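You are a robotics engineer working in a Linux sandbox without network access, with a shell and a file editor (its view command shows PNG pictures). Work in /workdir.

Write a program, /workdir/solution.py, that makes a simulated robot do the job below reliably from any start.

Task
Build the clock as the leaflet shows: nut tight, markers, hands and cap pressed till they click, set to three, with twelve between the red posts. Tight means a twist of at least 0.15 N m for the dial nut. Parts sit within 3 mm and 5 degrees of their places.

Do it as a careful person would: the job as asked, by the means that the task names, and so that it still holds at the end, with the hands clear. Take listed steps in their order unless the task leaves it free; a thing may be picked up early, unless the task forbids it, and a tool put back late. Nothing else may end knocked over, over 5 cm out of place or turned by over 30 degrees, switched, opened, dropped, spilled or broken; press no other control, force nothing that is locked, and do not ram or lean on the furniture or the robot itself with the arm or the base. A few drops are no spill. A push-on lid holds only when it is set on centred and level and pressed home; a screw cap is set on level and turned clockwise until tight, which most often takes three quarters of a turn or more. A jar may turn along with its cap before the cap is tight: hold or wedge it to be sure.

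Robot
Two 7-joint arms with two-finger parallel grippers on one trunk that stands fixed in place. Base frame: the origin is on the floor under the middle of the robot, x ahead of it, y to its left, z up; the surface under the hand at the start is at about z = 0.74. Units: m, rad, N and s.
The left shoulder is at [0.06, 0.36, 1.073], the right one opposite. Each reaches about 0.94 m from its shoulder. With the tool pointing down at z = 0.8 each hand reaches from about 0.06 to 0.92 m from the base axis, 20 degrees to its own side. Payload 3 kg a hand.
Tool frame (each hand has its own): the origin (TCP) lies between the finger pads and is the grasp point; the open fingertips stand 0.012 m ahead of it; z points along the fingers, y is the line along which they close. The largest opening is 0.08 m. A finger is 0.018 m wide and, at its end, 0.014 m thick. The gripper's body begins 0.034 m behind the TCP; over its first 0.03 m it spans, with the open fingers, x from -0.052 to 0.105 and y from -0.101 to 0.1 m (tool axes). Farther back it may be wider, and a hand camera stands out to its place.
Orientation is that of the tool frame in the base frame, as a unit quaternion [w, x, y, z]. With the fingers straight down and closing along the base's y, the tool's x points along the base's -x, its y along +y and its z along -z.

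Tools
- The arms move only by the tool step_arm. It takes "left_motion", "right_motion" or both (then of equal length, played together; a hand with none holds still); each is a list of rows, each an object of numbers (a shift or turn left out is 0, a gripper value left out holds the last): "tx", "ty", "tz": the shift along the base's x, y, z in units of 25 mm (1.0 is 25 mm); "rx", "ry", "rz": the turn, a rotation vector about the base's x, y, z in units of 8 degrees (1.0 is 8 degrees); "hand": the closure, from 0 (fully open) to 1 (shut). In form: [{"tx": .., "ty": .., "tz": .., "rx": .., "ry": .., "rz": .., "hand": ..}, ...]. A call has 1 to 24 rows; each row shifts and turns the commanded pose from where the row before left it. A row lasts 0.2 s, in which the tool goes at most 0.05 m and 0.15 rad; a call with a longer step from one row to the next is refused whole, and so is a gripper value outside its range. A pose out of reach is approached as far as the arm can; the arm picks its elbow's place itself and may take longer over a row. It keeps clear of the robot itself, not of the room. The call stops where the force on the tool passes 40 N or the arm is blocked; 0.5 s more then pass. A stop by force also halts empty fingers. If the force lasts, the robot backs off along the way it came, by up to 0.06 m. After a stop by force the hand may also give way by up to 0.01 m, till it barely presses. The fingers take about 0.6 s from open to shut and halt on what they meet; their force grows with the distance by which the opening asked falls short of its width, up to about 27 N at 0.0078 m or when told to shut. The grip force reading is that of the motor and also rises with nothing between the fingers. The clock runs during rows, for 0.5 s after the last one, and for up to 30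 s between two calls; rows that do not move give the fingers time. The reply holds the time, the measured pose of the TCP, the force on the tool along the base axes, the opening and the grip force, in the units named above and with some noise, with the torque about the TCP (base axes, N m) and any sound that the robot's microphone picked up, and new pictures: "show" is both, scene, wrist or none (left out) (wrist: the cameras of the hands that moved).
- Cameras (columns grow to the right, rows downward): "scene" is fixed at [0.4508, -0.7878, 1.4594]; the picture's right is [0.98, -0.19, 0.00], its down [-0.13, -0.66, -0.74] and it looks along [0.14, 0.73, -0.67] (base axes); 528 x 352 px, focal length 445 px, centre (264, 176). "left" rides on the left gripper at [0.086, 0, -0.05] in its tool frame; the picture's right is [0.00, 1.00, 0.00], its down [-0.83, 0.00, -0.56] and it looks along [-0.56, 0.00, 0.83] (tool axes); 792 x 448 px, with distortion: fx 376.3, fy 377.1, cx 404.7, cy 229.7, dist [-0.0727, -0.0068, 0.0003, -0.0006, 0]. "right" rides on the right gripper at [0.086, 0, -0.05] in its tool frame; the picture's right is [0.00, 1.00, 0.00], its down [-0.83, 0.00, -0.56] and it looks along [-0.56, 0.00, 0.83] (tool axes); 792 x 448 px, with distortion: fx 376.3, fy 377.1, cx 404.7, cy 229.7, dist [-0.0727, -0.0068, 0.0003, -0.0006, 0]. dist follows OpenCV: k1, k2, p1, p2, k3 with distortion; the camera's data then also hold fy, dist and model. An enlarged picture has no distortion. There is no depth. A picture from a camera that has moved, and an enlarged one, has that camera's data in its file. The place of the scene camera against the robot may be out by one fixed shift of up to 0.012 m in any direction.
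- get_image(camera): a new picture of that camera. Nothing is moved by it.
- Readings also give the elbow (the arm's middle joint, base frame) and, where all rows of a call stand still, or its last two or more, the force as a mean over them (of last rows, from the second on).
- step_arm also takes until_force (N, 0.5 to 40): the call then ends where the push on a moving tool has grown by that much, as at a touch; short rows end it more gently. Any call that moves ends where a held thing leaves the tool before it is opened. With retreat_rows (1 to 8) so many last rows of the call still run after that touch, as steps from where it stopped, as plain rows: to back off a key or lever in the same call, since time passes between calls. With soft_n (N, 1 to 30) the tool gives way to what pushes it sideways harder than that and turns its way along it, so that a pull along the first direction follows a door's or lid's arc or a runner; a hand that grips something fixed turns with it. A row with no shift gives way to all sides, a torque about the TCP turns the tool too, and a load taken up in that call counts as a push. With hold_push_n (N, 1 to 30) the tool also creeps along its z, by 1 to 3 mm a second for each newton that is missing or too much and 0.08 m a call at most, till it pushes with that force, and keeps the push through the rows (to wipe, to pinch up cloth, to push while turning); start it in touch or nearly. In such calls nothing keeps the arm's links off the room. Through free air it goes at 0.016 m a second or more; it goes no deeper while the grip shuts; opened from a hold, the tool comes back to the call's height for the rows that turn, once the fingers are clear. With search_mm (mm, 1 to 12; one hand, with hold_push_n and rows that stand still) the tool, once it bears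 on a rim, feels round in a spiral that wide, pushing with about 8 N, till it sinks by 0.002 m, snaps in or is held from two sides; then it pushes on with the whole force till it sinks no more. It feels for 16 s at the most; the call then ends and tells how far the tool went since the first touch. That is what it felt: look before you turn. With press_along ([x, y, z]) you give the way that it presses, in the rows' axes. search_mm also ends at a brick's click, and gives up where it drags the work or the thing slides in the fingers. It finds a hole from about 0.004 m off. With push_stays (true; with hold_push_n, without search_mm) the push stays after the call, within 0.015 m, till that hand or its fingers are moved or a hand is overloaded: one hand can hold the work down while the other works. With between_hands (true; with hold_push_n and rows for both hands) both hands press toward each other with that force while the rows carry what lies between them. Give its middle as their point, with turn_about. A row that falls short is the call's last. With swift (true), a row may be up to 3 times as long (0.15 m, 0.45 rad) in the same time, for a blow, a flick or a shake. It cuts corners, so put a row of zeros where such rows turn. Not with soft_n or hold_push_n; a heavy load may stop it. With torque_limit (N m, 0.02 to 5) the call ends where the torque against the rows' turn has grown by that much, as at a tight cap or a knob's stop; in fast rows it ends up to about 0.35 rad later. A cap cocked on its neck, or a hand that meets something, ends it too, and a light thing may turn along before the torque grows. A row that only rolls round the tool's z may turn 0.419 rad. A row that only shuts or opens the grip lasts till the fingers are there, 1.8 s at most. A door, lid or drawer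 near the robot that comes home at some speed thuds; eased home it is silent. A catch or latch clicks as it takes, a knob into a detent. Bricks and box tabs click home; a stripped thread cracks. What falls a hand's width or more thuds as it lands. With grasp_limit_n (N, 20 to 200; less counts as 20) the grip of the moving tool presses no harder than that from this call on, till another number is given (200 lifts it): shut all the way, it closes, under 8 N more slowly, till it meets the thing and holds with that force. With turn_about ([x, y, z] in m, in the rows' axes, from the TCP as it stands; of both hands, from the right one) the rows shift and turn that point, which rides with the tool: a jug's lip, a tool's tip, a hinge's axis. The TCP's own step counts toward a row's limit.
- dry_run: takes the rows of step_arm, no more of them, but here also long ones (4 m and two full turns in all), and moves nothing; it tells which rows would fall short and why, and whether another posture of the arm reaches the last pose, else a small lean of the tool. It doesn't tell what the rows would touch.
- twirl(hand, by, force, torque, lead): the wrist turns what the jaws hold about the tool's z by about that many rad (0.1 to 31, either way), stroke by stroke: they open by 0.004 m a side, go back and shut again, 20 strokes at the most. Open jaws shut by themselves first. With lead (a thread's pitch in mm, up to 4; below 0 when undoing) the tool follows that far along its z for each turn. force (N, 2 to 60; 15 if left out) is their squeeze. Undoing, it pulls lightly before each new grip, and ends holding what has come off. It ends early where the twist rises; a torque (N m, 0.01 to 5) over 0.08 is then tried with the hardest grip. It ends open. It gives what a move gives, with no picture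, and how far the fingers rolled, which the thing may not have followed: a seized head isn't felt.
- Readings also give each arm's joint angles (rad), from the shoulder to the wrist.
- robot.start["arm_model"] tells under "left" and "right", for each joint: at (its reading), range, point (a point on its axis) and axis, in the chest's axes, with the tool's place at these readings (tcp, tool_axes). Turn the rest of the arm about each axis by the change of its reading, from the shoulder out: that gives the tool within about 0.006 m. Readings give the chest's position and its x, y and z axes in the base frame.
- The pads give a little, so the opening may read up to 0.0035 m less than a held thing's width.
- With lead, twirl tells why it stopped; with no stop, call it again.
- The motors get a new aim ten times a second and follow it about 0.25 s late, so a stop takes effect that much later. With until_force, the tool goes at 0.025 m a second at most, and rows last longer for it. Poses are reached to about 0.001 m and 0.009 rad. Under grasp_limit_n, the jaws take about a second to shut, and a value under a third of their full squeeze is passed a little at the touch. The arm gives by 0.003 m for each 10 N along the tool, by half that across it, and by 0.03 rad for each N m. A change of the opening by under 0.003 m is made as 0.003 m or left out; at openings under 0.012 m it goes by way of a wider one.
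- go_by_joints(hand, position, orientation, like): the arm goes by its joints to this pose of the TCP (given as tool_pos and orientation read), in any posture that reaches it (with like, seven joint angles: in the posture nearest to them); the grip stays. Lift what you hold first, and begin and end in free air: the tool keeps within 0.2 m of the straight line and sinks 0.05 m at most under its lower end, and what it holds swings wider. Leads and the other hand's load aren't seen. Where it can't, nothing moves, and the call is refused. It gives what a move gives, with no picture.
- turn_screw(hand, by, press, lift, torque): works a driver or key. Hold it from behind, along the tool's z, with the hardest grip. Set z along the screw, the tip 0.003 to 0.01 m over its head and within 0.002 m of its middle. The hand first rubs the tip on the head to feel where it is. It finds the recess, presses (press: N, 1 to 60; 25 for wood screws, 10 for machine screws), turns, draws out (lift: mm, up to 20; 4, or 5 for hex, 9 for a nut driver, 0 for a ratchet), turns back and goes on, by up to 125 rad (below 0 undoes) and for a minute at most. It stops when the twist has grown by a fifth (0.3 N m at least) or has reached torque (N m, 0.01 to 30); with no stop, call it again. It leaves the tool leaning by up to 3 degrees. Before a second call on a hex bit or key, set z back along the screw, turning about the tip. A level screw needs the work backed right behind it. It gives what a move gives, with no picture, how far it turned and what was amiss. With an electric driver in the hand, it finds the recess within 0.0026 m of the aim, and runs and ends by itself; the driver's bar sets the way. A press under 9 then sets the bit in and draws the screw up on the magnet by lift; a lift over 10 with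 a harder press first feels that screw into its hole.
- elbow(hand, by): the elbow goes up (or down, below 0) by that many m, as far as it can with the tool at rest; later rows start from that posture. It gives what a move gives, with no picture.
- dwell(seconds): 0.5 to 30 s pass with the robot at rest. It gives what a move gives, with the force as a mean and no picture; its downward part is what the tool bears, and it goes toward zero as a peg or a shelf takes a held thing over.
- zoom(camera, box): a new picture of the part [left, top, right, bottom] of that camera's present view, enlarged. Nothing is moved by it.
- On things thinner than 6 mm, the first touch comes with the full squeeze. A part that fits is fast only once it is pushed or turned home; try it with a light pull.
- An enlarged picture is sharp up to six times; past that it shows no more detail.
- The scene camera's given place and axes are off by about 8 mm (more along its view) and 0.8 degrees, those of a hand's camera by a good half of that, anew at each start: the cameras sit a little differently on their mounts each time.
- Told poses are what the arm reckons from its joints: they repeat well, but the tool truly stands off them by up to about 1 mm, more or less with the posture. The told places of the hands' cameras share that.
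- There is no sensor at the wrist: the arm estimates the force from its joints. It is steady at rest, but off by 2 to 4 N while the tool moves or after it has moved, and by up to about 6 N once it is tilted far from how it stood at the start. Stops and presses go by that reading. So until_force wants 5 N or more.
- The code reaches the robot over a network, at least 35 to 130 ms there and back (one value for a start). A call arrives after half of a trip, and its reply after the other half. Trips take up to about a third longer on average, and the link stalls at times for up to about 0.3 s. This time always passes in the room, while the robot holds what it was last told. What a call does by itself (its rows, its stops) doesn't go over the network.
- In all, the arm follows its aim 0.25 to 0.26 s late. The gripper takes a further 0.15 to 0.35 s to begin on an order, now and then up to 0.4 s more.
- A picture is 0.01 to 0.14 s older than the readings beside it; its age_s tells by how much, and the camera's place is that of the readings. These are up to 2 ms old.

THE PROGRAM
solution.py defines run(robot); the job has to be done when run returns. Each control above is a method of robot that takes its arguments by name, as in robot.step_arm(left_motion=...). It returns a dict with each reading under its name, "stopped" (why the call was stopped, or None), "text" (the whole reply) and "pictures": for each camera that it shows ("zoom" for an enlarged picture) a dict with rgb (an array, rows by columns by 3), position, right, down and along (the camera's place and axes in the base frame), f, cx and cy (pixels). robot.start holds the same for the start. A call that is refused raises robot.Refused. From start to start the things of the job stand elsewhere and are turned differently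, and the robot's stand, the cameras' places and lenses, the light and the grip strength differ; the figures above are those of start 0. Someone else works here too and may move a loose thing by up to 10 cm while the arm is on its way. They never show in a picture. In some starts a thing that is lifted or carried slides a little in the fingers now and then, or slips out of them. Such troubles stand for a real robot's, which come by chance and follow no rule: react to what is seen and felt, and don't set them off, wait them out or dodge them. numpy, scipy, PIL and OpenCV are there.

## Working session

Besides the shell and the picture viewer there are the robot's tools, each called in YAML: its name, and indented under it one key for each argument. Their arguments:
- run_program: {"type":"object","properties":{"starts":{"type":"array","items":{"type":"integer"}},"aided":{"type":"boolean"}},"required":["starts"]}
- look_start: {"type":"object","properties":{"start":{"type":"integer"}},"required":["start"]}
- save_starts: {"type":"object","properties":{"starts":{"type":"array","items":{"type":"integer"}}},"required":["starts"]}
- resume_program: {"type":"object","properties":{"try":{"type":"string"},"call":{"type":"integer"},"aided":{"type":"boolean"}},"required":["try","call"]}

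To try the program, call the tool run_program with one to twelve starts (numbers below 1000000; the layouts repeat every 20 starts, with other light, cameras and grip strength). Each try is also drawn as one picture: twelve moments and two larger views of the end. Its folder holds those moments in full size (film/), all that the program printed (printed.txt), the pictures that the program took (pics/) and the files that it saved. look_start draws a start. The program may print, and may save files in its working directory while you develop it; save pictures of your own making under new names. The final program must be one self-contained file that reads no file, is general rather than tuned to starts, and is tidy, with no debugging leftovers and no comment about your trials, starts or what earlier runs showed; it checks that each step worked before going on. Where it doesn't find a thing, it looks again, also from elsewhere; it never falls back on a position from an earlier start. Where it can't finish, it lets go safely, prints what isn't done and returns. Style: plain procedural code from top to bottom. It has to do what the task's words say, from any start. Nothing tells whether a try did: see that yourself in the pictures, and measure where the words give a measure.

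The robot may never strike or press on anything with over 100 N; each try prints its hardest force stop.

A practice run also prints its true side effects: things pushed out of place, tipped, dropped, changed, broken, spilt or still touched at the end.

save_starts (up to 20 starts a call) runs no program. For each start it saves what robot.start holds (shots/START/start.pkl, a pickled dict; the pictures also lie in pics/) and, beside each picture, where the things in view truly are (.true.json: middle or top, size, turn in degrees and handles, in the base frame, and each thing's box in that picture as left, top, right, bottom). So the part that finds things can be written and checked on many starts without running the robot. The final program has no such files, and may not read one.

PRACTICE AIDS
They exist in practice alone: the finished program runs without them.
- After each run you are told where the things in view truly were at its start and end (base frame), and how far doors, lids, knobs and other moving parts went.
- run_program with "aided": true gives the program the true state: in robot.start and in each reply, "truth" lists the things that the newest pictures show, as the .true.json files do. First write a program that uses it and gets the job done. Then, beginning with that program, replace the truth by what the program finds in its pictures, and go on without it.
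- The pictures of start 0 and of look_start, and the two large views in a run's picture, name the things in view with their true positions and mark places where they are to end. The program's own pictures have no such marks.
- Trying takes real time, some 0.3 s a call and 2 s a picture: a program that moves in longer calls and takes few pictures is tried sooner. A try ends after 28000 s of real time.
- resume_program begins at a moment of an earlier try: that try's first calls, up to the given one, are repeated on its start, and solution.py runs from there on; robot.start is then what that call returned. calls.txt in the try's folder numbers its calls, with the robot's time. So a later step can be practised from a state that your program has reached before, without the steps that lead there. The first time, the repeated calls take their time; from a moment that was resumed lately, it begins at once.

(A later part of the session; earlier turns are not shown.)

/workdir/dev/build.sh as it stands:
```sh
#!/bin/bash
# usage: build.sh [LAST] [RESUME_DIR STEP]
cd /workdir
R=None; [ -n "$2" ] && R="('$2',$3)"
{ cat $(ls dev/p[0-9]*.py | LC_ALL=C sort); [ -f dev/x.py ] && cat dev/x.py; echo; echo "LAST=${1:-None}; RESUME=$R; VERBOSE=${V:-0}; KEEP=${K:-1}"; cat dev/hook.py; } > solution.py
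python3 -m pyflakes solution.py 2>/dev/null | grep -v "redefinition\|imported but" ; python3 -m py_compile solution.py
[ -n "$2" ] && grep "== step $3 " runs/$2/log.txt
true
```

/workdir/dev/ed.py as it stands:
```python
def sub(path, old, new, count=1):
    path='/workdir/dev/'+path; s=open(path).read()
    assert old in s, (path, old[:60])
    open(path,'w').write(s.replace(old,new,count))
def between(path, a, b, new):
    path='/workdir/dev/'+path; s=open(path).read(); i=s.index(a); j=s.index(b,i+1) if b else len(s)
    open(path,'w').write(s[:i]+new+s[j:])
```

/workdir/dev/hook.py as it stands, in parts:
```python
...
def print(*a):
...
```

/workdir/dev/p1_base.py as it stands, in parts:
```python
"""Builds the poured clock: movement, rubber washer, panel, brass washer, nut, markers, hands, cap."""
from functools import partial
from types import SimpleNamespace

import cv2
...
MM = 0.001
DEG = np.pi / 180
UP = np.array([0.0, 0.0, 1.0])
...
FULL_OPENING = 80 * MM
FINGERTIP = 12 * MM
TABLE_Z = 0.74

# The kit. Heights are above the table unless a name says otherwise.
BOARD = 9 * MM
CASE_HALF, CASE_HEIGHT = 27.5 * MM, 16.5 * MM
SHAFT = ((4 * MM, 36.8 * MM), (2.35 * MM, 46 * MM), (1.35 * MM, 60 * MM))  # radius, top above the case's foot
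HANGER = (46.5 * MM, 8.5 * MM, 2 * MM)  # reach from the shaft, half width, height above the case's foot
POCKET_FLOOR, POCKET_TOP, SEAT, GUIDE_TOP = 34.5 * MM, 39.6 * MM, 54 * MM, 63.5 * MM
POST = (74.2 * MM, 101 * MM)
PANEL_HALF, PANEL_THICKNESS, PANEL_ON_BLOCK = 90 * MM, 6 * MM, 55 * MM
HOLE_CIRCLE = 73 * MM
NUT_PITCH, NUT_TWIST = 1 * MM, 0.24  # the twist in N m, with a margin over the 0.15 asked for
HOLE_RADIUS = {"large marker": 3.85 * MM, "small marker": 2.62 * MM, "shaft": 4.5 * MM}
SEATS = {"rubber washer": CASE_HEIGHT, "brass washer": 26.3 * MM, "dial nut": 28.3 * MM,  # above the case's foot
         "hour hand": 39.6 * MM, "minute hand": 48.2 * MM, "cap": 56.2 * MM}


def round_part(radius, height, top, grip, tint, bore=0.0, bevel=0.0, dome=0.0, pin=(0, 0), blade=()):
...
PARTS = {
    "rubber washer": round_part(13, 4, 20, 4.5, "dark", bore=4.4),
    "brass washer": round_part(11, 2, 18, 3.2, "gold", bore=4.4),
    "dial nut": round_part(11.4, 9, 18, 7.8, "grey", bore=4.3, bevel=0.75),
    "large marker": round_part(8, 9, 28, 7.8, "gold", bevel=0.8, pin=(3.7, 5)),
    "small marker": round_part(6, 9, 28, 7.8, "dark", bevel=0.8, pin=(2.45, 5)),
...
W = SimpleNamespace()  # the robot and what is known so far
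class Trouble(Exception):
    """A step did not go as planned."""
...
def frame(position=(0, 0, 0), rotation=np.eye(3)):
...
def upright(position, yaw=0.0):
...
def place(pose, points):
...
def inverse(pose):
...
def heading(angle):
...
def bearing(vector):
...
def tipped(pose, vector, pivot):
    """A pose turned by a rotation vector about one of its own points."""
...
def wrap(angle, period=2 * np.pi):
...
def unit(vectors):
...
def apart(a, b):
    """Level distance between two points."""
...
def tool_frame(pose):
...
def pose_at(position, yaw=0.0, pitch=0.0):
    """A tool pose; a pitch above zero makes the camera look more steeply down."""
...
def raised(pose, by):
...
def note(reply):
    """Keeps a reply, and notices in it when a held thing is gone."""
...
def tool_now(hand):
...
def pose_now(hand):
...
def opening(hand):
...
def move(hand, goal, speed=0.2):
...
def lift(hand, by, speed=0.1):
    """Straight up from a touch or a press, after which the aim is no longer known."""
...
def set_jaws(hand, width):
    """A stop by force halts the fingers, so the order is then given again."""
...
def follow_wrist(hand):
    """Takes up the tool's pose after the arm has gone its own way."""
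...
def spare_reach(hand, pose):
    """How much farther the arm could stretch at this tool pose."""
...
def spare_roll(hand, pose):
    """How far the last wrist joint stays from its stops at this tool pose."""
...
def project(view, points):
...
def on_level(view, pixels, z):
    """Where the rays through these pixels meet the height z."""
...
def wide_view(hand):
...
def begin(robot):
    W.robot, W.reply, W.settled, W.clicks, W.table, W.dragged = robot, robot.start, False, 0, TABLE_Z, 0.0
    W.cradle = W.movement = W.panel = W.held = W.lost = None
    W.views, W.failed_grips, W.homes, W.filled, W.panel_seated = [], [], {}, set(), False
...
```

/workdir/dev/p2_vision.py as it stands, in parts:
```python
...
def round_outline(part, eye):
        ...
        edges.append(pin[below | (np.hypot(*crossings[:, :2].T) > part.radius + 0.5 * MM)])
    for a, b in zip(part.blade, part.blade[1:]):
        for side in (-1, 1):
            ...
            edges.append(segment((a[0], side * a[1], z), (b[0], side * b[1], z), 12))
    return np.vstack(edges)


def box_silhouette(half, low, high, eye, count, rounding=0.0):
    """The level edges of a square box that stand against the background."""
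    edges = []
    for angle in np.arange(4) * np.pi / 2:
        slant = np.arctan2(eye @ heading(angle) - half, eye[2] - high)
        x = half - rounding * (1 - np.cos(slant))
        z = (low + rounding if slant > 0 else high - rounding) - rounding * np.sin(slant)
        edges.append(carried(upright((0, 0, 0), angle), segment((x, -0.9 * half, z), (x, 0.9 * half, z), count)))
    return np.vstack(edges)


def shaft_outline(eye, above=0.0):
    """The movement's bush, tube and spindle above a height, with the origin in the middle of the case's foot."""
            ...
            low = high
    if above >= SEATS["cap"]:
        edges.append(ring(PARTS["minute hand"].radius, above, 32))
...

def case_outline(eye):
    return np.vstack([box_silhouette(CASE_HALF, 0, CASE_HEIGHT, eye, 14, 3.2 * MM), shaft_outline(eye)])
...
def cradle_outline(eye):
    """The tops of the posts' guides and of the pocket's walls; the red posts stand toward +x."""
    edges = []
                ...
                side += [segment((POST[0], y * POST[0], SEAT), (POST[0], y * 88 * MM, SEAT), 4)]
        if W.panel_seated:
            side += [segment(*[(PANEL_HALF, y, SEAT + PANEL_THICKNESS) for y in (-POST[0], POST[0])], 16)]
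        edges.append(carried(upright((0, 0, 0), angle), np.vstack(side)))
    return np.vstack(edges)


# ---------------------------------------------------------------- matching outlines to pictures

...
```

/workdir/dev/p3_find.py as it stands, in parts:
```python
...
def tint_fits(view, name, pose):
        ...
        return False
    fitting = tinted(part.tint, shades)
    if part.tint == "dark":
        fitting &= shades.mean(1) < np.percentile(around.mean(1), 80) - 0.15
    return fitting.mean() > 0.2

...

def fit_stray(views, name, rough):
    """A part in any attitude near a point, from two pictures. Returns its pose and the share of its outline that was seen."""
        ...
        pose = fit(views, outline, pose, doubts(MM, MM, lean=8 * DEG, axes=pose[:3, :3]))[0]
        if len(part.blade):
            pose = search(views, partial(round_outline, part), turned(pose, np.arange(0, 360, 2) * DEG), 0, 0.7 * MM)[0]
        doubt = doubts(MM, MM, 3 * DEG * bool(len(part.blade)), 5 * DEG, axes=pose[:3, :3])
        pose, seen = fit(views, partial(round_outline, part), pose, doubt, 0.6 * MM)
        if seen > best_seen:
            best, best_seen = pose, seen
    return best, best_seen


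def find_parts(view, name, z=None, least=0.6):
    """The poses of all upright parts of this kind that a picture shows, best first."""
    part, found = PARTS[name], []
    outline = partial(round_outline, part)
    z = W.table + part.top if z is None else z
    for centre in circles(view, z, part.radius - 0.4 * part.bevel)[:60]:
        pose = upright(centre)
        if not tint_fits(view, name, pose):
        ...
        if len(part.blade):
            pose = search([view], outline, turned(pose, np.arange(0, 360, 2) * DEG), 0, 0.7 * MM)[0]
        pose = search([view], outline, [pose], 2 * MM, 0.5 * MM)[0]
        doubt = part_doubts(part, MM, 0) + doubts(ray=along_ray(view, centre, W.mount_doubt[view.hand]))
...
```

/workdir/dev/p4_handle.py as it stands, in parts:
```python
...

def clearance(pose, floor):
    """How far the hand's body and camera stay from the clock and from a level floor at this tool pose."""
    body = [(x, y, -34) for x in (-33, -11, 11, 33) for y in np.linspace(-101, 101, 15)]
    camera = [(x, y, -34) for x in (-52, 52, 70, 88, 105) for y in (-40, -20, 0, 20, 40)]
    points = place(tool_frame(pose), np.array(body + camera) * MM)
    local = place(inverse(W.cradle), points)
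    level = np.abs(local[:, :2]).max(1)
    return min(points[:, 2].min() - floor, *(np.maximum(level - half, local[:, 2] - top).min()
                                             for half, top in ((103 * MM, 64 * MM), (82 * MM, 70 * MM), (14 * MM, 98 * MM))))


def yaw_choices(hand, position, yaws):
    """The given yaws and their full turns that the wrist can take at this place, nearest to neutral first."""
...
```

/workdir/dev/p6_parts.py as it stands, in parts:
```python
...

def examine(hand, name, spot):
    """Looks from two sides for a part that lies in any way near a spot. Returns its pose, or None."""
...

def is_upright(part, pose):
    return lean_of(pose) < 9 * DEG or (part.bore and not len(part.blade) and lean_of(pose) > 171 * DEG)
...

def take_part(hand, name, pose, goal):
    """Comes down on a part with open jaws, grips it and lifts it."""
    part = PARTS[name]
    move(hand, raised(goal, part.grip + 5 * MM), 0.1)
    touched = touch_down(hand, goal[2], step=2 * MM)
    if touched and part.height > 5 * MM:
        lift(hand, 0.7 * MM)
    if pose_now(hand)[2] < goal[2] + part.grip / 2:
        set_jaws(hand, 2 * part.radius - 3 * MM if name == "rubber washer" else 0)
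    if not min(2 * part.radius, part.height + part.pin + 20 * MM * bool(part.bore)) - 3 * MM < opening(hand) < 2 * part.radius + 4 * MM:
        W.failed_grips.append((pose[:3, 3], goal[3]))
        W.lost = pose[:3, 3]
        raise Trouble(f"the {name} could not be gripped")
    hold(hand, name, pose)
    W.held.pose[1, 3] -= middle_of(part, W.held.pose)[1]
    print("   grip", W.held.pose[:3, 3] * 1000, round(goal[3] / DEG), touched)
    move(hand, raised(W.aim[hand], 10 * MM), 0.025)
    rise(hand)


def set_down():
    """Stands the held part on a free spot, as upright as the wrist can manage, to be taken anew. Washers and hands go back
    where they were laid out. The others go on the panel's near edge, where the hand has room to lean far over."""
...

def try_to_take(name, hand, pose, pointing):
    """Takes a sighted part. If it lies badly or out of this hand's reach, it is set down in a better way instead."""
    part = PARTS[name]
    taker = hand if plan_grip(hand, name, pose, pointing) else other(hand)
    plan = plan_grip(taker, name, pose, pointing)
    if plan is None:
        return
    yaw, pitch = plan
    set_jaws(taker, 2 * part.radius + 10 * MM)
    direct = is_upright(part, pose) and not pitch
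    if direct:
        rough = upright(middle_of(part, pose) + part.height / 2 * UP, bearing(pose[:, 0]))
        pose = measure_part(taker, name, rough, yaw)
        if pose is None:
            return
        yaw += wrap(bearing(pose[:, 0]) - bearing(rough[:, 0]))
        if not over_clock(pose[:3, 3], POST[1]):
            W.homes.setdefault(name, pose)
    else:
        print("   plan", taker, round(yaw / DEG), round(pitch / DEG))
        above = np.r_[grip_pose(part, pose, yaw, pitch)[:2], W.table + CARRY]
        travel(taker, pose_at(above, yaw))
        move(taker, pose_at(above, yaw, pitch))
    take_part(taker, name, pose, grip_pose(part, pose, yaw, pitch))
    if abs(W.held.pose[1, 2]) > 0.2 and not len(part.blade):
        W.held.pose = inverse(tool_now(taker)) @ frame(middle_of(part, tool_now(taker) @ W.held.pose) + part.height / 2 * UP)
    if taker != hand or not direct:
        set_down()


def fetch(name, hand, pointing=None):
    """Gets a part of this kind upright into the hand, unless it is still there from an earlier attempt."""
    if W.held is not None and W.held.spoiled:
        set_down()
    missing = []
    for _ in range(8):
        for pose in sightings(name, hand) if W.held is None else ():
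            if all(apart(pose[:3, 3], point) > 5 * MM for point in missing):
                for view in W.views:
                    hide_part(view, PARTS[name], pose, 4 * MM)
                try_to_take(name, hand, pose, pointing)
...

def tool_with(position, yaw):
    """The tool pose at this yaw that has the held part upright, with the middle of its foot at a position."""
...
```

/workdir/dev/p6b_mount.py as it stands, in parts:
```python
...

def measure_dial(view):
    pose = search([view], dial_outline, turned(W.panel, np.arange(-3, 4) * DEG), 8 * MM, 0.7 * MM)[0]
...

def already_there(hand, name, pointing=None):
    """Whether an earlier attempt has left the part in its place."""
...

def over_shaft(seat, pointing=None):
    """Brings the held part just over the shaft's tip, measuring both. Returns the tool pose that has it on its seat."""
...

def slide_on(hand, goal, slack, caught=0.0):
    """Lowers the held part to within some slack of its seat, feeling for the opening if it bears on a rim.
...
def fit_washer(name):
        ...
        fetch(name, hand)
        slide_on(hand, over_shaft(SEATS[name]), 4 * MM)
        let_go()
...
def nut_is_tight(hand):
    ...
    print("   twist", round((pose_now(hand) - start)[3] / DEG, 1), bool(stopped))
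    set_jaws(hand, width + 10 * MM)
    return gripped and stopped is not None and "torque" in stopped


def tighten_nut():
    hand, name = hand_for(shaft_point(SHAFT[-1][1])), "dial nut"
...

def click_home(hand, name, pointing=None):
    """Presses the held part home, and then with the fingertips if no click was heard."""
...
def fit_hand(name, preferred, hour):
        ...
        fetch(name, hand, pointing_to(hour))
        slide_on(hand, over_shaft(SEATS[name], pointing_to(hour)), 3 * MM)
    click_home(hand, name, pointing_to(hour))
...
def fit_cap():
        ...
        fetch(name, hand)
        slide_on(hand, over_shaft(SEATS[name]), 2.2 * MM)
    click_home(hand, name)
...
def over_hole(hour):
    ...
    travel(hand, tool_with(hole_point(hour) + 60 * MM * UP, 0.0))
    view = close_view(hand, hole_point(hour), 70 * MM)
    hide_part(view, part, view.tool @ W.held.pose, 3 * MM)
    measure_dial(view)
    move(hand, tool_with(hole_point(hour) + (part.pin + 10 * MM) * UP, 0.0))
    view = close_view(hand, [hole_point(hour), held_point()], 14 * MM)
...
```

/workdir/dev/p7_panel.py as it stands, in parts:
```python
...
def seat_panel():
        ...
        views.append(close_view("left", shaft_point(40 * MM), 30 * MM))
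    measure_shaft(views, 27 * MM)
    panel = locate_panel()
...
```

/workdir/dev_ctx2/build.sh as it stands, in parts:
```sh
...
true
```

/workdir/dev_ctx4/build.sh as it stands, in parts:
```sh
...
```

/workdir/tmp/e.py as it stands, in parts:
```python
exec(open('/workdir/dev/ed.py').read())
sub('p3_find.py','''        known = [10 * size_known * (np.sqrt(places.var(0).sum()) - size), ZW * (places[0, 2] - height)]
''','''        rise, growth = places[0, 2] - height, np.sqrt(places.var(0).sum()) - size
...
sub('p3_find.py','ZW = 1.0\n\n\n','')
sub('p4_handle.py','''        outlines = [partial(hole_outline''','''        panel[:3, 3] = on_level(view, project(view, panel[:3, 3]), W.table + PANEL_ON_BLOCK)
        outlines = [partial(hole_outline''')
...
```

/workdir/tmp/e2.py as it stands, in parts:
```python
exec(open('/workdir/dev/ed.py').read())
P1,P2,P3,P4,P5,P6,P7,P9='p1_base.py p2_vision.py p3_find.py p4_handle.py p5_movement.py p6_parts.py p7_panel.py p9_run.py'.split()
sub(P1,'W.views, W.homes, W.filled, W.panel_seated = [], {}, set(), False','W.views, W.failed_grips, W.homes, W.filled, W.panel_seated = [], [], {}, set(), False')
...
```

```bash
cd /workdir; cp -r dev dev_ctx6; python3 - <<'E'
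exec(open('dev/ed.py').read())
# ---- base
sub('p1_base.py','''FINGERTIP = 12 * MM
''','''FINGERTIP = 12 * MM
HAND_POINTS = MM * np.array(  # in the tool's frame: its body, the box on its back, the camera and the wrist
    [(x, y, -34) for x in (-20, 0, 20) for y in np.linspace(-101, 101, 15)]
    + [(x, y, z) for x in (-52, -36) for y in (-30, 0, 30) for z in (-45, -65, -85)]
    + [(x, y, -46) for x in (72, 88, 105) for y in (-14, 14)]
    + [(x, y, z) for x in (-50, 50) for y in (-40, 0, 40) for z in (-105, -135, -165)])
''')
sub('p1_base.py','W.cradle = W.movement = W.panel = W.held = W.lost = None','W.cradle = W.movement = W.panel = W.held = W.lost = W.taken = None')
# ---- outlines
between('p2_vision.py','''    for a, b in zip(part.blade, part.blade[1:]):''','def box_silhouette(','''    if len(part.blade):
        edges.append(blade_outline(part, eye))
    return np.vstack(edges)


def blade_outline(part, eye):
    z = 0.8 * MM - part.height
    return np.vstack([segment((a[0], side * a[1], z), (b[0], side * b[1], z), 12)
                      for a, b in zip(part.blade, part.blade[1:]) for side in (-1, 1)])


def without_blade(part):
    return SimpleNamespace(**{**vars(part), "blade": ()})


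''')
between('p2_vision.py','''    if above >= SEATS["cap"]:''','def case_outline(','''    return np.vstack(edges)


def stack_outline(name, eye):
    """The shaft above a part's seat, and the nut or hub just under that seat."""
    edges = [shaft_outline(eye, SEATS[name])]
    if name in UNDER:
        part = PARTS[UNDER[name]]
        top = (SEATS[UNDER[name]] + part.height) * UP
        edges.append(carried(frame(top), np.vstack([ring(part.radius - part.bevel, 0, 32),
                                                    flanks(part.radius, -part.height, 0, eye - top, 10)])))
    return np.vstack(edges)


''')
sub('p1_base.py','''"hour hand": 39.6 * MM, "minute hand": 48.2 * MM, "cap": 56.2 * MM}
''','''"hour hand": 39.6 * MM, "minute hand": 48.2 * MM, "cap": 56.2 * MM}
UNDER = {"hour hand": "dial nut", "minute hand": "hour hand", "cap": "minute hand"}
''')
sub('p2_vision.py','''        if W.panel_seated:
            side += [segment(*[(PANEL_HALF, y, SEAT + PANEL_THICKNESS) for y in (-POST[0], POST[0])], 16)]
        edges.append(carried(upright((0, 0, 0), angle), np.vstack(side)))
''','''        edges.append(carried(upright((0, 0, 0), angle), np.vstack(side)))
    if W.panel_seated:
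        top = (SEAT + PANEL_THICKNESS) * UP
        edges.append(carried(frame(top), dial_outline(eye - top)))
''')
sub('p2_vision.py','''"""The tops of the posts' guides and of the pocket's walls; the red posts stand toward +x."""''','''"""The tops of the posts' guides, with the pocket's walls or else the dial; the red posts stand toward +x."""''')
# ---- finding
sub('p3_find.py','''    fitting = tinted(part.tint, shades)
    if part.tint == "dark":
        fitting &= shades.mean(1) < np.percentile(around.mean(1), 80) - 0.15
''','''    fitting, lighter = tinted(part.tint, shades), shades.mean(1) - np.percentile(around.mean(1), 80)
    if part.tint == "dark":
        fitting &= lighter < -0.15
    if name == "large marker":
        fitting |= lighter > 0.15
''')
between('p3_find.py','def fit_stray(','def find_parts(','''def aim_blade(views, part, pose, span=180):
    """Turns a hand about its hub, by up to so many degrees, to where the pictures show its blade. Also returns how well."""
    return search(views, partial(blade_outline, part), turned(pose, np.arange(-span, span + 1) * DEG), 0, 0.6 * MM)


def spot_stray(view, part, rough):
    """Looks in one picture for a part in any attitude near a point. Returns its middle and how well it shows."""
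    outline = partial(round_outline, without_blade(part))
    middle = middle_of(part, search([view], outline, resting_poses(part, rough)[::5], 10 * MM, MM)[0])
    pose, score = search([view], outline, resting_poses(part, middle), 1.5 * MM, 0.5 * MM)
    return middle_of(part, pose), score


def fit_stray(views, part, rough):
    """A part in any attitude near a point, from two pictures. Returns its pose and how well it shows."""
    outline, best, best_score = partial(round_outline, without_blade(part)), frame(rough), 0.0
    middle = spot_stray(views[0], part, rough)[0]
    axes = [3 * unit(middle - views[0].camera[:3, 3]), 0.3 * views[0].camera[:3, 0]]
    middle = middle_of(part, search(views[1:], outline, resting_poses(part, middle)[::5], 8 * MM, 0.5 * MM, axes)[0])
    tries = [search(views, outline, [frame(up * UP) @ pose for up in (-1.2 * MM, 0, 1.2 * MM)], 2.4 * MM, 0.6 * MM)
             for pose in resting_poses(part, middle)]
    for pose, _ in sorted(tries, key=lambda item: -item[1])[:8]:
        pose = fit(views, outline, pose, doubts(MM, MM, lean=8 * DEG, axes=pose[:3, :3]))[0]
        if len(part.blade):
            pose = aim_blade(views, part, pose)[0]
        doubt = doubts(MM, MM, 3 * DEG * bool(len(part.blade)), 5 * DEG, axes=pose[:3, :3])
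        pose = fit(views, partial(round_outline, part), pose, doubt, 0.6 * MM)[0]
        score = likeness(views, partial(round_outline, part), pose)
        if score > best_score:
            best, best_score = pose, score
    return best, best_score


''')
sub('p3_find.py','''            pose = search([view], outline, turned(pose, np.arange(0, 360, 2) * DEG), 0, 0.7 * MM)[0]
        pose = search([view], outline, [pose], 2 * MM''','''            pose = aim_blade([view], part, pose)[0]
        pose = search([view], outline, [pose], 2 * MM''')
sub('p3_find.py','least=0.6):','least=0.55):')
between('p4_handle.py','def clearance(','def yaw_choices(','''def clearance(pose, floor):
    """How far the hand's body and camera stay from the clock and from a level floor at this tool pose."""
    points = place(tool_frame(pose), HAND_POINTS)
    local = place(inverse(W.cradle), points)
    level = np.abs(local[:, :2]).max(1)
    return min(points[:, 2].min() - floor, *(np.maximum(level - half, local[:, 2] - top).min() for half, top in CLOCK_STEPS))


''')
sub('p1_base.py','''HOLE_CIRCLE = 73 * MM
''','''HOLE_CIRCLE = 73 * MM
CLOCK_STEPS = MM * np.array([(103, 64), (82, 70), (67, 86), (14, 100)])  # half widths and heights that enclose the clock
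''')
E
cat > dev/t17.py <<'E'
exec(open('dev/th.py').read())
# stray candidates in the wide views of a step
run,name=sys.argv[1:3]; lo,hi=map(int,sys.argv[3:5]); part=PARTS[name]
ck=sorted(glob.glob(f'runs/{run}/ck*.pkl'),key=lambda f:int(re.findall(r'ck(\d+)',f)[0]))
for c in ck:
    n,d=pickle.load(open(c,'rb'))
    if n<lo: vars(W).update(d)
import time
for n,nm,f in views_of(run):
    if not lo<=n<=hi: continue
    v=loadv(f); v.fields={}
    if v.rgb.shape[1]<1000: continue
    t=time.time(); res=[]
    for spot in find_patches(v,name,W.table+BOARD+part.height)[:30]:
        higher=on_level(v,project(v,spot),W.panel[2,3]+part.height/2)
        if W.panel_seated and over_clock(higher): spot=higher
        m,s=spot_stray(v,part,spot); res.append((round(s,2),*np.round(m*1000).astype(int).tolist()))
    print(n,len(res),f'{time.time()-t:.0f}s',*[' '.join(map(str,r))+';' for r in sorted(res)[::-1][:6]])
E
grep -n "^== step \(3\|4\|6\|7\|21\|22\) " runs/026_start{21,24,33,32}/log.txt | cut -d/ -f2 | cut -c1-15 >/dev/null; for s in 21 24 32 33; do grep "^== step \(3\|4\|6\|7\|21\|22\) " runs/026_start$s/log.txt | awk '{printf "%s:%s ", $3, $(NF-5>0?NF-5:NF)}'; echo; done; C=900 dev/s.sh 026_start33 21 21
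```

```text
3:105 4:284 6:408 7:454 21:864 22:== 
3:105 4:155 6:267 7:329 21:736 22:== 
3:98 4:129 6:247 7:944 21:1357 22:== 
3:94 4:125 6:241 7:280 21:688 22:== 

== step 21 cap call 688 real 751 elbow y 0.36: plan left 60 30; grip [-4.99 0. 4.83] 60 False; set down 30 [0.04 -0.13 0.48]; stray cap [504.06 -34.87 803.71] [503.81 -35.17 805.12] 2 -74 0.65 True; stray cap [702. -210. 757.77] [687.38 -213.6 781.61] 60 -91 0.14 False; stray cap [696. -202. 757.77] [693.84 -188.99 771.67] 89 104 0.27 False; stray cap [668. 9. 757.77] [679.31 11.92 775.62] 91 90 0.51 True; stray cap [685. 10. 757.77] [691.62 -4.9 732.34] 90 -179 0.36 False; stray cap [490. 393. 757.77] [496.97 402.29 745.21] 107 43 0.2 False; stray cap [667. -8. 757.77] [659.08 -8.27 740.11] 71 91 0.43 False; stray cap [713. -34. 757.77] [707.53 -44. 743.95] 90 -16 0.07 False; stray cap [713. -13. 757.77] [705.59 -18.54 744.89] 88 -179 0.03 False; stray cap [713. -210. 757.77] [703.37 -197.77 779.05] 106 149 0.04 False; stray cap [692. -235. 757.77] [689.41 -249.57 735.02] 91 76 0.11 Fal
```

```bash
cd /workdir; echo cap33; python3 dev/t17.py 026_start33 cap 689 800 | cut -c1-170; echo cap24;  python3 dev/t17.py 026_start24 cap 737 790| cut -c1-170; echo rubber21; python3 dev/t17.py 026_start21 "rubber washer" 106 180| cut -c1-170; echo nut32;  python3 dev/t17.py 026_start32 "dial nut" 248 300| cut -c1-170
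```

```text
cap33
715 2 1s 0.93 505 -35 805; 0.75 703 -208 758;
747 4 1s 0.94 504 -34 805; 0.63 722 -180 758; 0.62 700 -201 758; 0.57 723 -202 758;
773 4 1s 0.89 505 -36 805; 0.78 668 8 758; 0.77 720 13 758; 0.65 719 -8 758;
795 9 1s 0.93 503 -35 805; 0.63 710 -33 758; 0.62 711 -210 758; 0.61 691 -236 758; 0.53 709 -13 758; 0.5 705 -237 758;
cap24
760 5 1s 0.94 606 60 805; 0.79 808 86 757; 0.61 620 113 757; 0.57 616 114 757; 0.53 606 97 757;
rubber21
146 19 1s 0.81 550 302 754; 0.45 739 536 754; 0.31 759 488 754; 0.29 697 541 754; 0.26 647 567 754; 0.25 647 499 754;
nut32
265 20 3s 0.85 606 93 758; 0.73 348 283 758; 0.7 510 -160 806; 0.63 368 491 758; 0.53 692 422 758; 0.53 679 -155 806;
271 11 2s 0.75 354 284 758; 0.67 511 -186 806; 0.64 487 -55 806; 0.4 361 516 758; 0.37 472 -162 758; 0.37 467 535 758;
277 17 2s 0.85 607 93 758; 0.78 770 -104 758; 0.69 679 -147 806; 0.54 755 59 758; 0.52 767 -124 758; 0.49 670 -55 806;
283 21 3s 0.74 739 46 758; 0.66 604 92 758; 0.65 450 -404 758; 0.61 540 -206 806; 0.6 316 -93 758; 0.58 668 -81 806;
290 22 3s 0.74 608 87 758; 0.58 755 42 758; 0.57 794 -348 758; 0.56 450 -408 758; 0.54 807 -93 758; 0.5 459 -179 758;
296 22 3s 0.7 522 -214 806; 0.69 606 86 758; 0.67 639 -203 806; 0.67 595 -208 806; 0.64 684 105 758; 0.62 445 -266 758;
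```

```bash
cd /workdir; cat > dev/t18.py <<'E'
exec(open('dev/th.py').read())
import time
for run in sys.argv[2:]:
    log=open(f'runs/{run}/log.txt').read().split('\n'); last=0; items=[]
    for l in log:
        m=re.match(r'  #(\d+)',l)
        if m: last=int(m.group(1))
        m=re.match(r'   stray (.*?) \[(.*?)\] \[(.*?)\] (\S+) (\S+) (\S+) (\S+)',l)
        if m: items.append((last,m.group(1),np.array(m.group(2).split(),float)/1000,m.group(6)))
    vs=[(n,f) for n,nm,f in views_of(run)]; out=[]
    for last,name,spot,old in items[:int(sys.argv[1])]:
        fs=[f for n,f in vs if n<=last+2][-2:]; views=[loadv(f) for f in fs]
        for v in views: v.fields={}
        pose,sc=fit_stray(views,PARTS[name],spot)
        out.append(f"{name[:4]} {np.round(middle_of(PARTS[name],pose)*1000).astype(int)} {round(lean_of(pose)/DEG)} old {old} new {sc:.2f} {[int(tint_fits(v,name,pose)) for v in views]}")
    print(run,*out,sep='\n  ')
E
time python3 dev/t18.py 7 026_start{21,24,27,32,33}
```

```text
026_start21
  rubb [608 219 753] 178 old 0.09 new 0.11 [1, 1]
  rubb [526 107 761] 35 old 0.18 new 0.16 [0, 1]
  rubb [579 109 738] 13 old 0.15 new 0.13 [1, 1]
  rubb [446 111 748] 178 old 0.07 new 0.10 [1, 1]
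  rubb [389  84 740] 176 old 0.09 new 0.13 [1, 1]
  rubb [599  -4 760] 37 old 0.07 new 0.12 [1, 1]
  rubb [550 111 755] 34 old 0.2 new 0.21 [1, 1]
026_start24
  cap [604  60 804] 2 old 0.61 new 0.91 [1, 1]
  cap [596  91 760] 93 old 0.58 new 0.60 [1, 1]
  cap [603 128 761] 74 old 0.26 new 0.32 [0, 0]
  cap [635 115 753] 102 old 0.29 new 0.24 [0, 0]
  cap [604  61 804] 2 old 0.68 new 0.91 [1, 1]
  cap [604  78 749] 67 old 0.36 new 0.44 [0, 0]
  cap [623 107 777] 89 old 0.32 new 0.45 [0, 1]
026_start27
  rubb [679 246 731] 38 old 0.19 new 0.17 [0, 0]
  rubb [669 142 747] 177 old 0.14 new 0.13 [1, 1]
  rubb [620  -4 770] 37 old 0.28 new 0.11 [1, 1]
  rubb [563  -9 766] 36 old 0.25 new 0.12 [1, 1]
  rubb [472 -34 733] 33 old 0.31 new 0.17 [1, 0]
026_start32
  dial [ 556 -173  792] 73 old 0.14 new 0.23 [1, 1]
  dial [675 -99 793] 90 old 0.16 new 0.36 [1, 1]
  dial [ 510 -171  796] 93 old 0.43 new 0.53 [1, 1]
  dial [ 671 -150  822] 68 old 0.14 new 0.43 [1, 1]
  dial [ 637 -185  818] 90 old 0.27 new 0.29 [1, 0]
  dial [652 -37 800] 94 old 0.3 new 0.45 [1, 1]
  dial [648 -24 826] 105 old 0.18 new 0.32 [1, 1]
026_start33
  cap [504 -35 805] 2 old 0.65 new 0.89 [1, 1]
  cap [ 687 -214  782] 61 old 0.14 new 0.15 [0, 0]
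  cap [ 685 -189  779] 104 old 0.27 new 0.36 [0, 1]
  cap [663  10 764] 83 old 0.51 new 0.56 [1, 1]
  cap [691  12 777] 92 old 0.36 new 0.48 [0, 1]
  cap [498 402 743] 103 old 0.2 new 0.41 [1, 1]
  cap [661   1 769] 79 old 0.43 new 0.52 [1, 0]
real	0m29.347s
user	0m29.017s
sys	0m0.129s
```

```bash
cd /workdir; python3 - <<'E'
exec(open('dev/ed.py').read())
between('p6_parts.py','def examine(','def is_upright(','''def look_poses(hand, spot, distance, pitch):
    """Tool poses from which a hand can look at a spot, within its reach and away from the trunk and the room's sides."""
    poses = [viewpoint(hand, spot, distance, yaw * DEG, pitch) for yaw in (0, -30, 30, -60, 60, -90, 90)]
    return [pose for pose in poses if spare_reach(hand, pose) > 5 * MM and spare_roll(hand, pose) > 8 * DEG
            and pose[0] > 0.33 and place(tool_frame(pose), HAND_POINTS)[:, 1].max() < 0.5]


def examine(hand, name, spot):
    """Looks from two sides for a part that lies in any way near a spot. Returns its pose, or None."""
    part, views = PARTS[name], []
    inward = np.clip(bearing(W.cradle[:3, 3] - spot), -45 * DEG, 45 * DEG)
    pairs = [(abs(a[3] + b[3] - 2 * inward) + abs(b[3] - a[3] - 90 * DEG) + 9 * (looker != hand), looker, a, b)
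             for looker in HANDS for a, b in permutations(look_poses(looker, spot, 0.2, 15 * DEG), 2) if b[3] - a[3] > 50 * DEG]
    if not pairs:
        return None
    _, hand, *poses = min(pairs, key=lambda pair: pair[0])
    for pose in poses:
        travel(hand, pose)
        views.append(close_view(hand, spot, part_size(part) + 18 * MM))
    pose, score = fit_stray(views, part, spot)
    tint = any(tint_fits(view, name, pose) for view in views)
    print("   stray", name, spot * 1000, middle_of(part, pose) * 1000, round(lean_of(pose) / DEG), round(bearing(-pose[:, 2]) / DEG), round(score, 2), tint)
    return pose if score > 0.63 and tint else None


def strays(name, view, near, within):
    """Yields the poses of parts that have fallen or been moved to within some distance of a point, likeliest first."""
    part, spots = PARTS[name], []
    on_panel = W.panel[2, 3] + part.height / 2
    for spot in find_patches(view, name, W.table + BOARD + part.height)[:40]:
        higher = on_level(view, project(view, spot), on_panel)
        spots.append(higher if W.panel_seated and over_clock(higher) else spot)
    for lifted in (0, part.pin) if W.panel_seated else ():
        poses = find_parts(view, name, on_panel + part.height / 2 + lifted)
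        spots += [middle_of(part, pose) for pose in poses if over_clock(pose[:3, 3])]
    done = [(hole_point(hour), 11 * MM) for hour in W.filled]
    done += [(W.panel[:3, 3], 25 * MM)] * (name in ("large marker", "small marker", "minute hand"))
    found = [spot_stray(view, part, spot) for spot in spots if apart(spot, near) < within and is_in_front(spot)]
    for spot, score in sorted(found, key=lambda item: apart(item[0], near) / within / 4 - item[1])[:6 + len(done)]:
        if score > 0.55 and all(apart(spot, point) > reach for point, reach in done + W.dismissed):
            W.dismissed.append((spot, 10 * MM))
            pose = examine(view.hand, name, spot)
            if pose is not None and all(apart(pose[:3, 3], point) > 4 * MM for point, _ in done):
                yield pose


def is_in_front(point):
    """Whether a point lies well in front of the leaflet, which stands behind the cradle, or to its side."""
    return point[0] < W.cradle[0, 3] + 135 * MM or point[1] > W.cradle[1, 3] + 0.2


def sightings(name, hand):
    """Yields rough poses of loose parts of this kind: near where one was lost or put, then as laid out, then anywhere."""
    spot, W.lost, W.dismissed, views, tried = W.lost, None, [], [], []
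    if spot is not None:
        if W.taken is not None and apart(spot, W.taken[:3, 3]) < 15 * MM:
            yield W.taken
        for pose in look_poses(hand, np.r_[spot[:2], W.table + 30 * MM], 0.27, 22 * DEG)[::3]:
            travel(hand, pose)
            yield from strays(name, wide_view(hand), spot, 0.2)
    for view in look_around(hand):
        views.append(view)
        for pose in find_parts(view, name)[:3] if any(view is known for known in W.views) else ():
            if (is_in_front(pose[:3, 3]) or likeness([view], partial(round_outline, PARTS[name]), pose) > 0.7) and sum(
                    apart(pose[:3, 3], point) < 5 * MM for point in tried) < 2:
                tried.append(pose[:3, 3])
                yield pose
                W.views.clear()
                break
    for view in views[::-1]:
        yield from strays(name, view, W.cradle[:3, 3] if spot is None else spot, 0.6)


def measure_part(hand, name, rough, yaw):
    """Comes down over an upright part, looking at it from two heights. Returns its pose, or None if it is not there."""
    part, pose, views = PARTS[name], rough, []
    outline = partial(round_outline, part)
    for height, span in ((max(W.table + CARRY - rough[2, 3], 80 * MM), 12 * MM), (FINGERTIP + 22 * MM, 6 * MM)):
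        travel(hand, pose_at(pose[:3, 3] + height * UP, yaw))
        views.append(close_view(hand, place(pose, [(0, 0, 0), (part_size(part), 0, 0)]), part.radius + span + 4 * MM))
        pose = search(views[-1:], partial(round_outline, without_blade(part)), [pose], span, 0.5 * MM)[0]
        if len(part.blade):
            pose = aim_blade(views[-1:], part, pose, 25)[0]
        doubt = part_doubts(part, MM, 0) + doubts(ray=along_ray(views[-1], pose[:3, 3], 3 * MM))
        pose = fit(views[-1:], outline, pose, doubt)[0]
        score = likeness(views[-1:], outline, pose)
        print("   part", name, pose[:3, 3] * 1000, round(score, 2), tint_fits(views[-1], name, pose))
        if score < 0.5:
            return None
    z = fit(views, outline, pose, part_doubts(part, 2 * MM, 3 * MM), 2 * MM)[0][2, 3]
    z = (z + 2 * rough[2, 3]) / 3 if abs(z - rough[2, 3]) < 3 * MM else z
    pose[:3, 3] = on_level(views[-1], project(views[-1], pose[:3, 3]), z)
    return pose if any(tint_fits(view, name, pose) for view in views) else None


''')
sub('p1_base.py','from functools import partial\n','from functools import partial\nfrom itertools import permutations\n')
between('p6_parts.py','def take_part(','def set_down(','''def take_part(hand, name, pose, goal):
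    """Comes down on a part with open jaws, grips it and lifts it."""
    part, width = PARTS[name], 0.0
    touched = touch_down(hand, goal[2], step=4 * MM)
    if touched and part.height > 5 * MM:
        lift(hand, 0.7 * MM)
    if pose_now(hand)[2] < goal[2] + max(part.grip / 2, 2.5 * MM):
        set_jaws(hand, 2 * part.radius - 3 * MM if name == "rubber washer" else 0)
        width = opening(hand)
    if not min(2 * part.radius, part.height + part.pin + 20 * MM * bool(part.bore)) - 3.5 * MM < width < 2 * part.radius + 4 * MM:
        W.failed_grips.append((pose[:3, 3], goal[3]))
        W.lost = pose[:3, 3]
        raise Trouble(f"the {name} could not be gripped")
    hold(hand, name, pose)
    W.held.pose[1, 3] -= middle_of(part, W.held.pose)[1]
    W.held.gripped = W.held.pose.copy()
    print("   grip", W.held.pose[:3, 3] * 1000, round(goal[3] / DEG), touched)
    move(hand, raised(W.aim[hand], 10 * MM), 0.025)
    rise(hand)


''')
between('p6_parts.py','def try_to_take(','def tool_with(','''def try_to_take(name, hand, pose, pointing):
    """Takes a sighted part. If it lies badly or out of this hand's reach, it is set down in a better way instead.
    Returns whether it was there."""
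    part = PARTS[name]
    taker = hand if plan_grip(hand, name, pose, pointing) else other(hand)
    plan = plan_grip(taker, name, pose, pointing)
    if plan is None:
        return False
    yaw, pitch = plan
    set_jaws(taker, 2 * part.radius + 10 * MM)
    direct = is_upright(part, pose) and not pitch
    if direct:
        rough = upright(middle_of(part, pose) + part.height / 2 * UP, bearing(pose[:, 0]))
        pose = measure_part(taker, name, rough, yaw)
        if pose is None:
            return False
        yaw += wrap(bearing(pose[:, 0]) - bearing(rough[:, 0]))
        if not over_clock(pose[:3, 3], POST[1]):
            W.homes.setdefault(name, pose)
        move(taker, raised(grip_pose(part, pose, yaw), part.grip + 5 * MM), 0.1)
    else:
        print("   plan", taker, round(yaw / DEG), round(pitch / DEG))
        above = np.r_[grip_pose(part, pose, yaw, pitch)[:2], W.table + CARRY]
        travel(taker, pose_at(above, yaw))
        move(taker, pose_at(above, yaw, pitch))
    W.taken = pose if direct else None
    for view in W.views:
        hide_part(view, part, pose, 4 * MM)
    take_part(taker, name, pose, grip_pose(part, pose, yaw, pitch))
    if abs(W.held.pose[1, 2]) > 0.2 and not len(part.blade):
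        W.held.pose = inverse(tool_now(taker)) @ frame(middle_of(part, tool_now(taker) @ W.held.pose) + part.height / 2 * UP)
    if taker != hand or not direct:
        set_down()
    return True


def fetch(name, hand, pointing=None):
    """Gets a part of this kind upright into the hand, unless it is still there from an earlier attempt."""
    if W.held is not None and W.held.spoiled:
        set_down()
    for _ in range(5):
        if W.held is not None or not any(try_to_take(name, hand, pose, pointing) for pose in sightings(name, hand)):
            break
    if W.held is None:
        raise Trouble(f"the {name} was not found")


def fit_held(view, part, pose, across, along, tip=0.0):
    """Fits a part between the pads, given how far it may be off across and along the fingers and how far tipped."""
    if len(part.blade):
        aimed, score = aim_blade([view], part, pose, 45)
        pose = aimed if score > 0.3 else pose
    doubt = np.diag([across, 0.4 * MM, along, 0, tip, 3 * DEG * bool(len(part.blade))]) @ np.kron(np.eye(2), view.tool[:3, :3].T)
    return fit([view], partial(round_outline, part), pose, doubt, 1.5 * MM, 0.35)


def fit_slid(view, part, expected, tips):
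    """Fits a part that has slid along the fingers and may have tipped by one of these angles."""
    axes = view.tool[:3, :3]
    poses = [frame(slide * axes[:, 2]) @ tipped(expected, tip * axes[:, 1], -part.height / 2 * UP)
             for tip in tips for slide in np.arange(-3 * MM, 9 * MM, 0.4 * MM)]
    pose = search([view], partial(round_outline, without_blade(part)), poses, 0.4 * MM, 0.4 * MM, [axes[:, 1], np.zeros(3)])[0]
    return fit_held(view, part, pose, 0.5 * MM, 2 * MM, 5 * DEG * (len(tips) > 1))


def measure_held(view):
    """Measures again how the part sits in the jaws, and masks it in the picture."""
    name, expected = W.held.name, view.tool @ W.held.gripped
    part = PARTS[name]
    pose, seen = fit_held(view, part, expected, 2 * MM, 0.1 * MM)
    off = (pose - expected)[:3, 3] @ view.tool[:3, 0]
    pose[:3, 3] -= 0.4 * off * view.tool[:3, 0]
    print("   held", round(off * 1000, 2), (inverse(view.tool) @ pose)[:3, 3] * 1000, round(wrap(bearing(pose[:, 0]) - bearing(expected[:, 0])) / DEG, 1), round(seen, 2))
    seen *= abs(off) < 2 * MM
    for tips, margin in (([0.0], 0.1), (np.arange(-24, 25, 4) * DEG, 0.2)):
        if seen < 0.6:
            slid, slid_seen = fit_slid(view, part, expected, tips)
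            print("   SLID?", view.tool[:3, :3].T @ (middle_of(part, slid) - middle_of(part, expected)) * 1000, round(lean_of(slid) / DEG), round(slid_seen, 2))
            if slid_seen > max(seen + margin, 0.55):
                pose, seen, W.held.gripped = slid, slid_seen, inverse(view.tool) @ slid
    if seen < 0.35 or not tint_fits(view, name, pose):
        W.held.spoiled = True
        raise Trouble(f"the {name} is not to be made out in the fingers")
    W.held.pose = inverse(view.tool) @ pose
    hide_part(view, part, pose)


''')
# ---- mounting
between('p6b_mount.py','def measure_dial(','def already_there(','''def measure_dial(hand, point):
    """Measures the dial about a point, past what the hand may hold."""
    view = close_view(hand, point, 80 * MM)
    if W.held is not None:
        hide_part(view, PARTS[W.held.name], view.tool @ W.held.pose, 3 * MM)
    pose = search([view], dial_outline, turned(W.panel, np.arange(-3, 4) * DEG), 8 * MM, 0.7 * MM)[0]
    pose, seen = fit([view], dial_outline, pose, doubts(2 * MM, MM, DEG))
    print("   dial", (pose - W.panel)[:3, 3] * 1000, round(seen, 2))
    if seen < 0.5:
        raise Trouble("the panel is not where it was")
    follow_clock(pose, W.panel)
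    W.panel = pose


def measure_shaft(views, outline):
    """Measures where the shaft stands. With the panel on, the dial has been measured first."""
    pose = search(views, outline, [W.movement], (1.6 if W.panel_seated else 5) * MM, 0.4 * MM)[0]
    pose, seen = fit(views, outline, pose, doubts(MM, 0.3 * MM), 0.6 * MM)
    print("   shaft", (pose - W.movement)[:3, 3] * 1000, round(seen, 2), round(likeness(views, outline, pose), 2))
    if seen > 0.45:
        follow_clock(pose, W.movement)
    elif not W.panel_seated:
        raise Trouble("the shaft is not where it was")


def part_at(hand, name, pointing=None):
    """Looks whether a part stands on its seat or a little above it. Returns the pose of its foot, or None."""
    part, highest = PARTS[name], (10 if name == "dial nut" else 5) * MM
    outline = partial(round_outline, without_blade(part))
    for yaw in (0, -60 * DEG):
        travel(hand, pose_at(seat_point(name) + 62 * MM * UP, yaw))
        if W.panel_seated:
            measure_dial(hand, seat_point(name))
        foot = seat_point(name)
        tip = place(upright(foot, pointing or 0.0), [part_size(part), 0, 0])
        view = close_view(hand, [foot, foot + 30 * MM * UP, tip], part.radius + 10 * MM)
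        if SEATS.get(name, 1) < SEATS["hour hand"]:
            measure_shaft([view], partial(shaft_outline, above=SEATS[name] + part.height + highest - 3 * MM))
        foot = seat_point(name)
        poses = [upright(foot + (part.height + up) * UP, pointing or 0.0) for up in np.arange(-1.5 * MM, highest, 0.4 * MM)]
        pose = search([view], outline, poses, 1.2 * MM, 0.4 * MM, [heading(yaw + np.pi / 2), np.zeros(3)])[0]
        pose, blade_score = aim_blade([view], part, pose) if len(part.blade) else (pose, 1.0)
        pose, seen = fit([view], partial(round_outline, part), pose, part_doubts(part, 0.3 * MM, MM), 0.7 * MM)
        print("   sits", (pose[:3, 3] - foot - part.height * UP) * 1000, round(wrap(bearing(pose[:, 0]) - (pointing or 0)) / DEG, 1), round(seen, 2), round(likeness([view], outline, pose), 2), round(blade_score, 2))
        if seen > 0.45 and blade_score > 0.4 and tint_fits(view, name, pose):
            return pose @ frame(-part.height * UP)
    return None


''')
between('p6b_mount.py','def over_shaft(','def slide_on(','''def over_shaft(pointing=None):
    """Brings the held part just over the shaft's tip, measuring both. Returns the tool pose that has it on its seat."""
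    hand, name, views = W.held.hand, W.held.name, []
    part, yaw = PARTS[name], 0.0 if pointing is None else blade_yaw(pointing)
    aside = max((yaw - 50 * DEG, yaw + 50 * DEG), key=lambda look: spare_roll(hand, pose_at(W.movement[:3, 3], look)))
    for look in (aside, yaw):
        beside = 13 * MM * bool(len(part.blade)) * heading(look + np.pi / 2)
        (move if views else travel)(hand, tool_with(shaft_point(SHAFT[-1][1]) + 12 * MM * UP + beside, look))
        if W.panel_seated and not views:
            measure_dial(hand, W.panel[:3, 3])
        tip = place(tool_now(hand) @ W.held.pose, [part_size(part), 0, -part.height])
        views.append(close_view(hand, [shaft_point(SEATS[name] - 8 * MM), held_point(), tip], part.radius + 7 * MM))
        measure_held(views[-1])
    measure_shaft(views, partial(stack_outline, name))
    yaw = 0.0 if pointing is None else blade_yaw(pointing)
    move(hand, tool_with(shaft_point(SHAFT[-1][1] + 2.5 * MM), yaw), 0.05)
    return tool_with(seat_point(name), yaw)


''')
sub('p6b_mount.py','over_shaft(SEATS[name]), 4 * MM','over_shaft(), 4 * MM')
sub('p6b_mount.py','over_shaft(SEATS[name], pointing_to(hour))','over_shaft(pointing_to(hour))')
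sub('p6b_mount.py','over_shaft(SEATS[name]), 2.2 * MM','over_shaft(), 2.2 * MM')
sub('p6b_mount.py','''    view = close_view(hand, hole_point(hour), 70 * MM)
    hide_part(view, part, view.tool @ W.held.pose, 3 * MM)
    measure_dial(view)
''','''    measure_dial(hand, hole_point(hour))
''')
sub('p7_panel.py','measure_shaft(views, 27 * MM)','measure_shaft(views, partial(shaft_outline, above=27 * MM))')
between('p6b_mount.py','def tighten_nut(','def click_home(','''def twirl(hand, angle, lead):
    """Turns the nut clockwise stroke by stroke. Returns whether the twist has risen."""
    stopped = note(W.robot.twirl(hand=hand, by=angle, force=15, torque=NUT_TWIST, lead=lead / MM))["stopped"]
    follow_wrist(hand)
    return "twist" in (stopped or "")


def tighten_nut():
    """Starts the nut on its thread and runs it down, taking it afresh where it stands after every few turns."""
    hand, name = hand_for(shaft_point(SHAFT[-1][1])), "dial nut"
    part, tight = PARTS[name], False
    if not already_there(hand, name):
        fetch(name, hand)
        slide_on(hand, over_shaft(), 8.2 * MM, 13 * MM)
        W.held = None
        twirl(hand, 12, NUT_PITCH)
        lift(hand, 30 * MM)
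    for _ in range(7):
        pose = part_at(hand, name)
        if pose is None:
            W.lost = seat_point(name)
            raise Trouble("the dial nut is not on the bush")
        left = max(pose[2, 3] - seat_point(name)[2], 0.0)
        if tight and left < 2.5 * MM:
            return
        set_jaws(hand, 2 * part.radius + 10 * MM)
        move(hand, grip_pose(part, upright(seat_point(name) + (part.height + left / 2) * UP), W.aim[hand][3]), 0.05)
        tight = twirl(hand, 31, NUT_PITCH / 2) and nut_is_tight(hand)
        set_jaws(hand, 2 * part.radius + 10 * MM)
        lift(hand, 30 * MM)
    raise Trouble("the dial nut does not come tight")


''')
sub('p6b_mount.py','''    set_jaws(hand, width + 10 * MM)
    return gripped and''','''    return gripped and''')
E
cat > dev/x.py <<'E'
def wrong_hand():
    hand, name = "left", "minute hand"
    fetch(name, hand, pointing_to(0))
    slide_on(hand, over_shaft(pointing_to(0) + 12 * DEG), 3 * MM)
    click_home(hand, name, pointing_to(0))
    part_at(hand, name, pointing_to(0))
STEPS[20] = ("minute hand", wrong_hand)
E
dev/build.sh 21 026_start28 20
```

```text
== step 20 minute hand call 726 real 824 elbow y 0.40
```

```bash
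cd /workdir; cat > dev/x.py <<'E'
def wrong_hand():
    hand, name = "left", "minute hand"
    part = PARTS[name]
    fetch(name, hand, pointing_to(0))
    slide_on(hand, over_shaft(pointing_to(0) + 12 * DEG), 3 * MM)
    click_home(hand, name, pointing_to(0))
    pose = part_at(hand, name, pointing_to(0))
    yaw = yaw_choices(hand, pose[:3, 3], bearing(pose[:, 0]) + np.array([0, np.pi]))[0]
    goal = grip_pose(part, frame((part.height + MM) * UP) @ pose, yaw)
    set_jaws(hand, 2 * part.radius + 8 * MM)
    travel(hand, raised(goal, 30 * MM))
    touch_down(hand, goal[2], step=3 * MM)
    grip(hand, 2 * part.radius)
    for k in range(4):
        play(lines({hand: W.aim[hand] + np.r_[0, 0, 0, -6 * DEG, 0, 0]}, 0.03))
        rest(); print("torque", reading(hand, "wrist_torque"), pose_now(hand)[3] / DEG - yaw / DEG)
        v = close_view(hand, pose[:3, 3], 70 * MM)
        p, s = aim_blade([v], part, frame(part.height * UP) @ pose); print("blade", wrap(bearing(p[:, 0]) - pointing_to(0)) / DEG, s)
    set_jaws(hand, 2 * part.radius + 8 * MM)
    lift(hand, 30 * MM)
    part_at(hand, name, pointing_to(0))
    part_at(hand, "hour hand", pointing_to(3))
STEPS[20] = ("minute hand", wrong_hand)
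E
dev/build.sh 21 026_start28 20
```

```text
== step 20 minute hand call 726 real 824 elbow y 0.40
```

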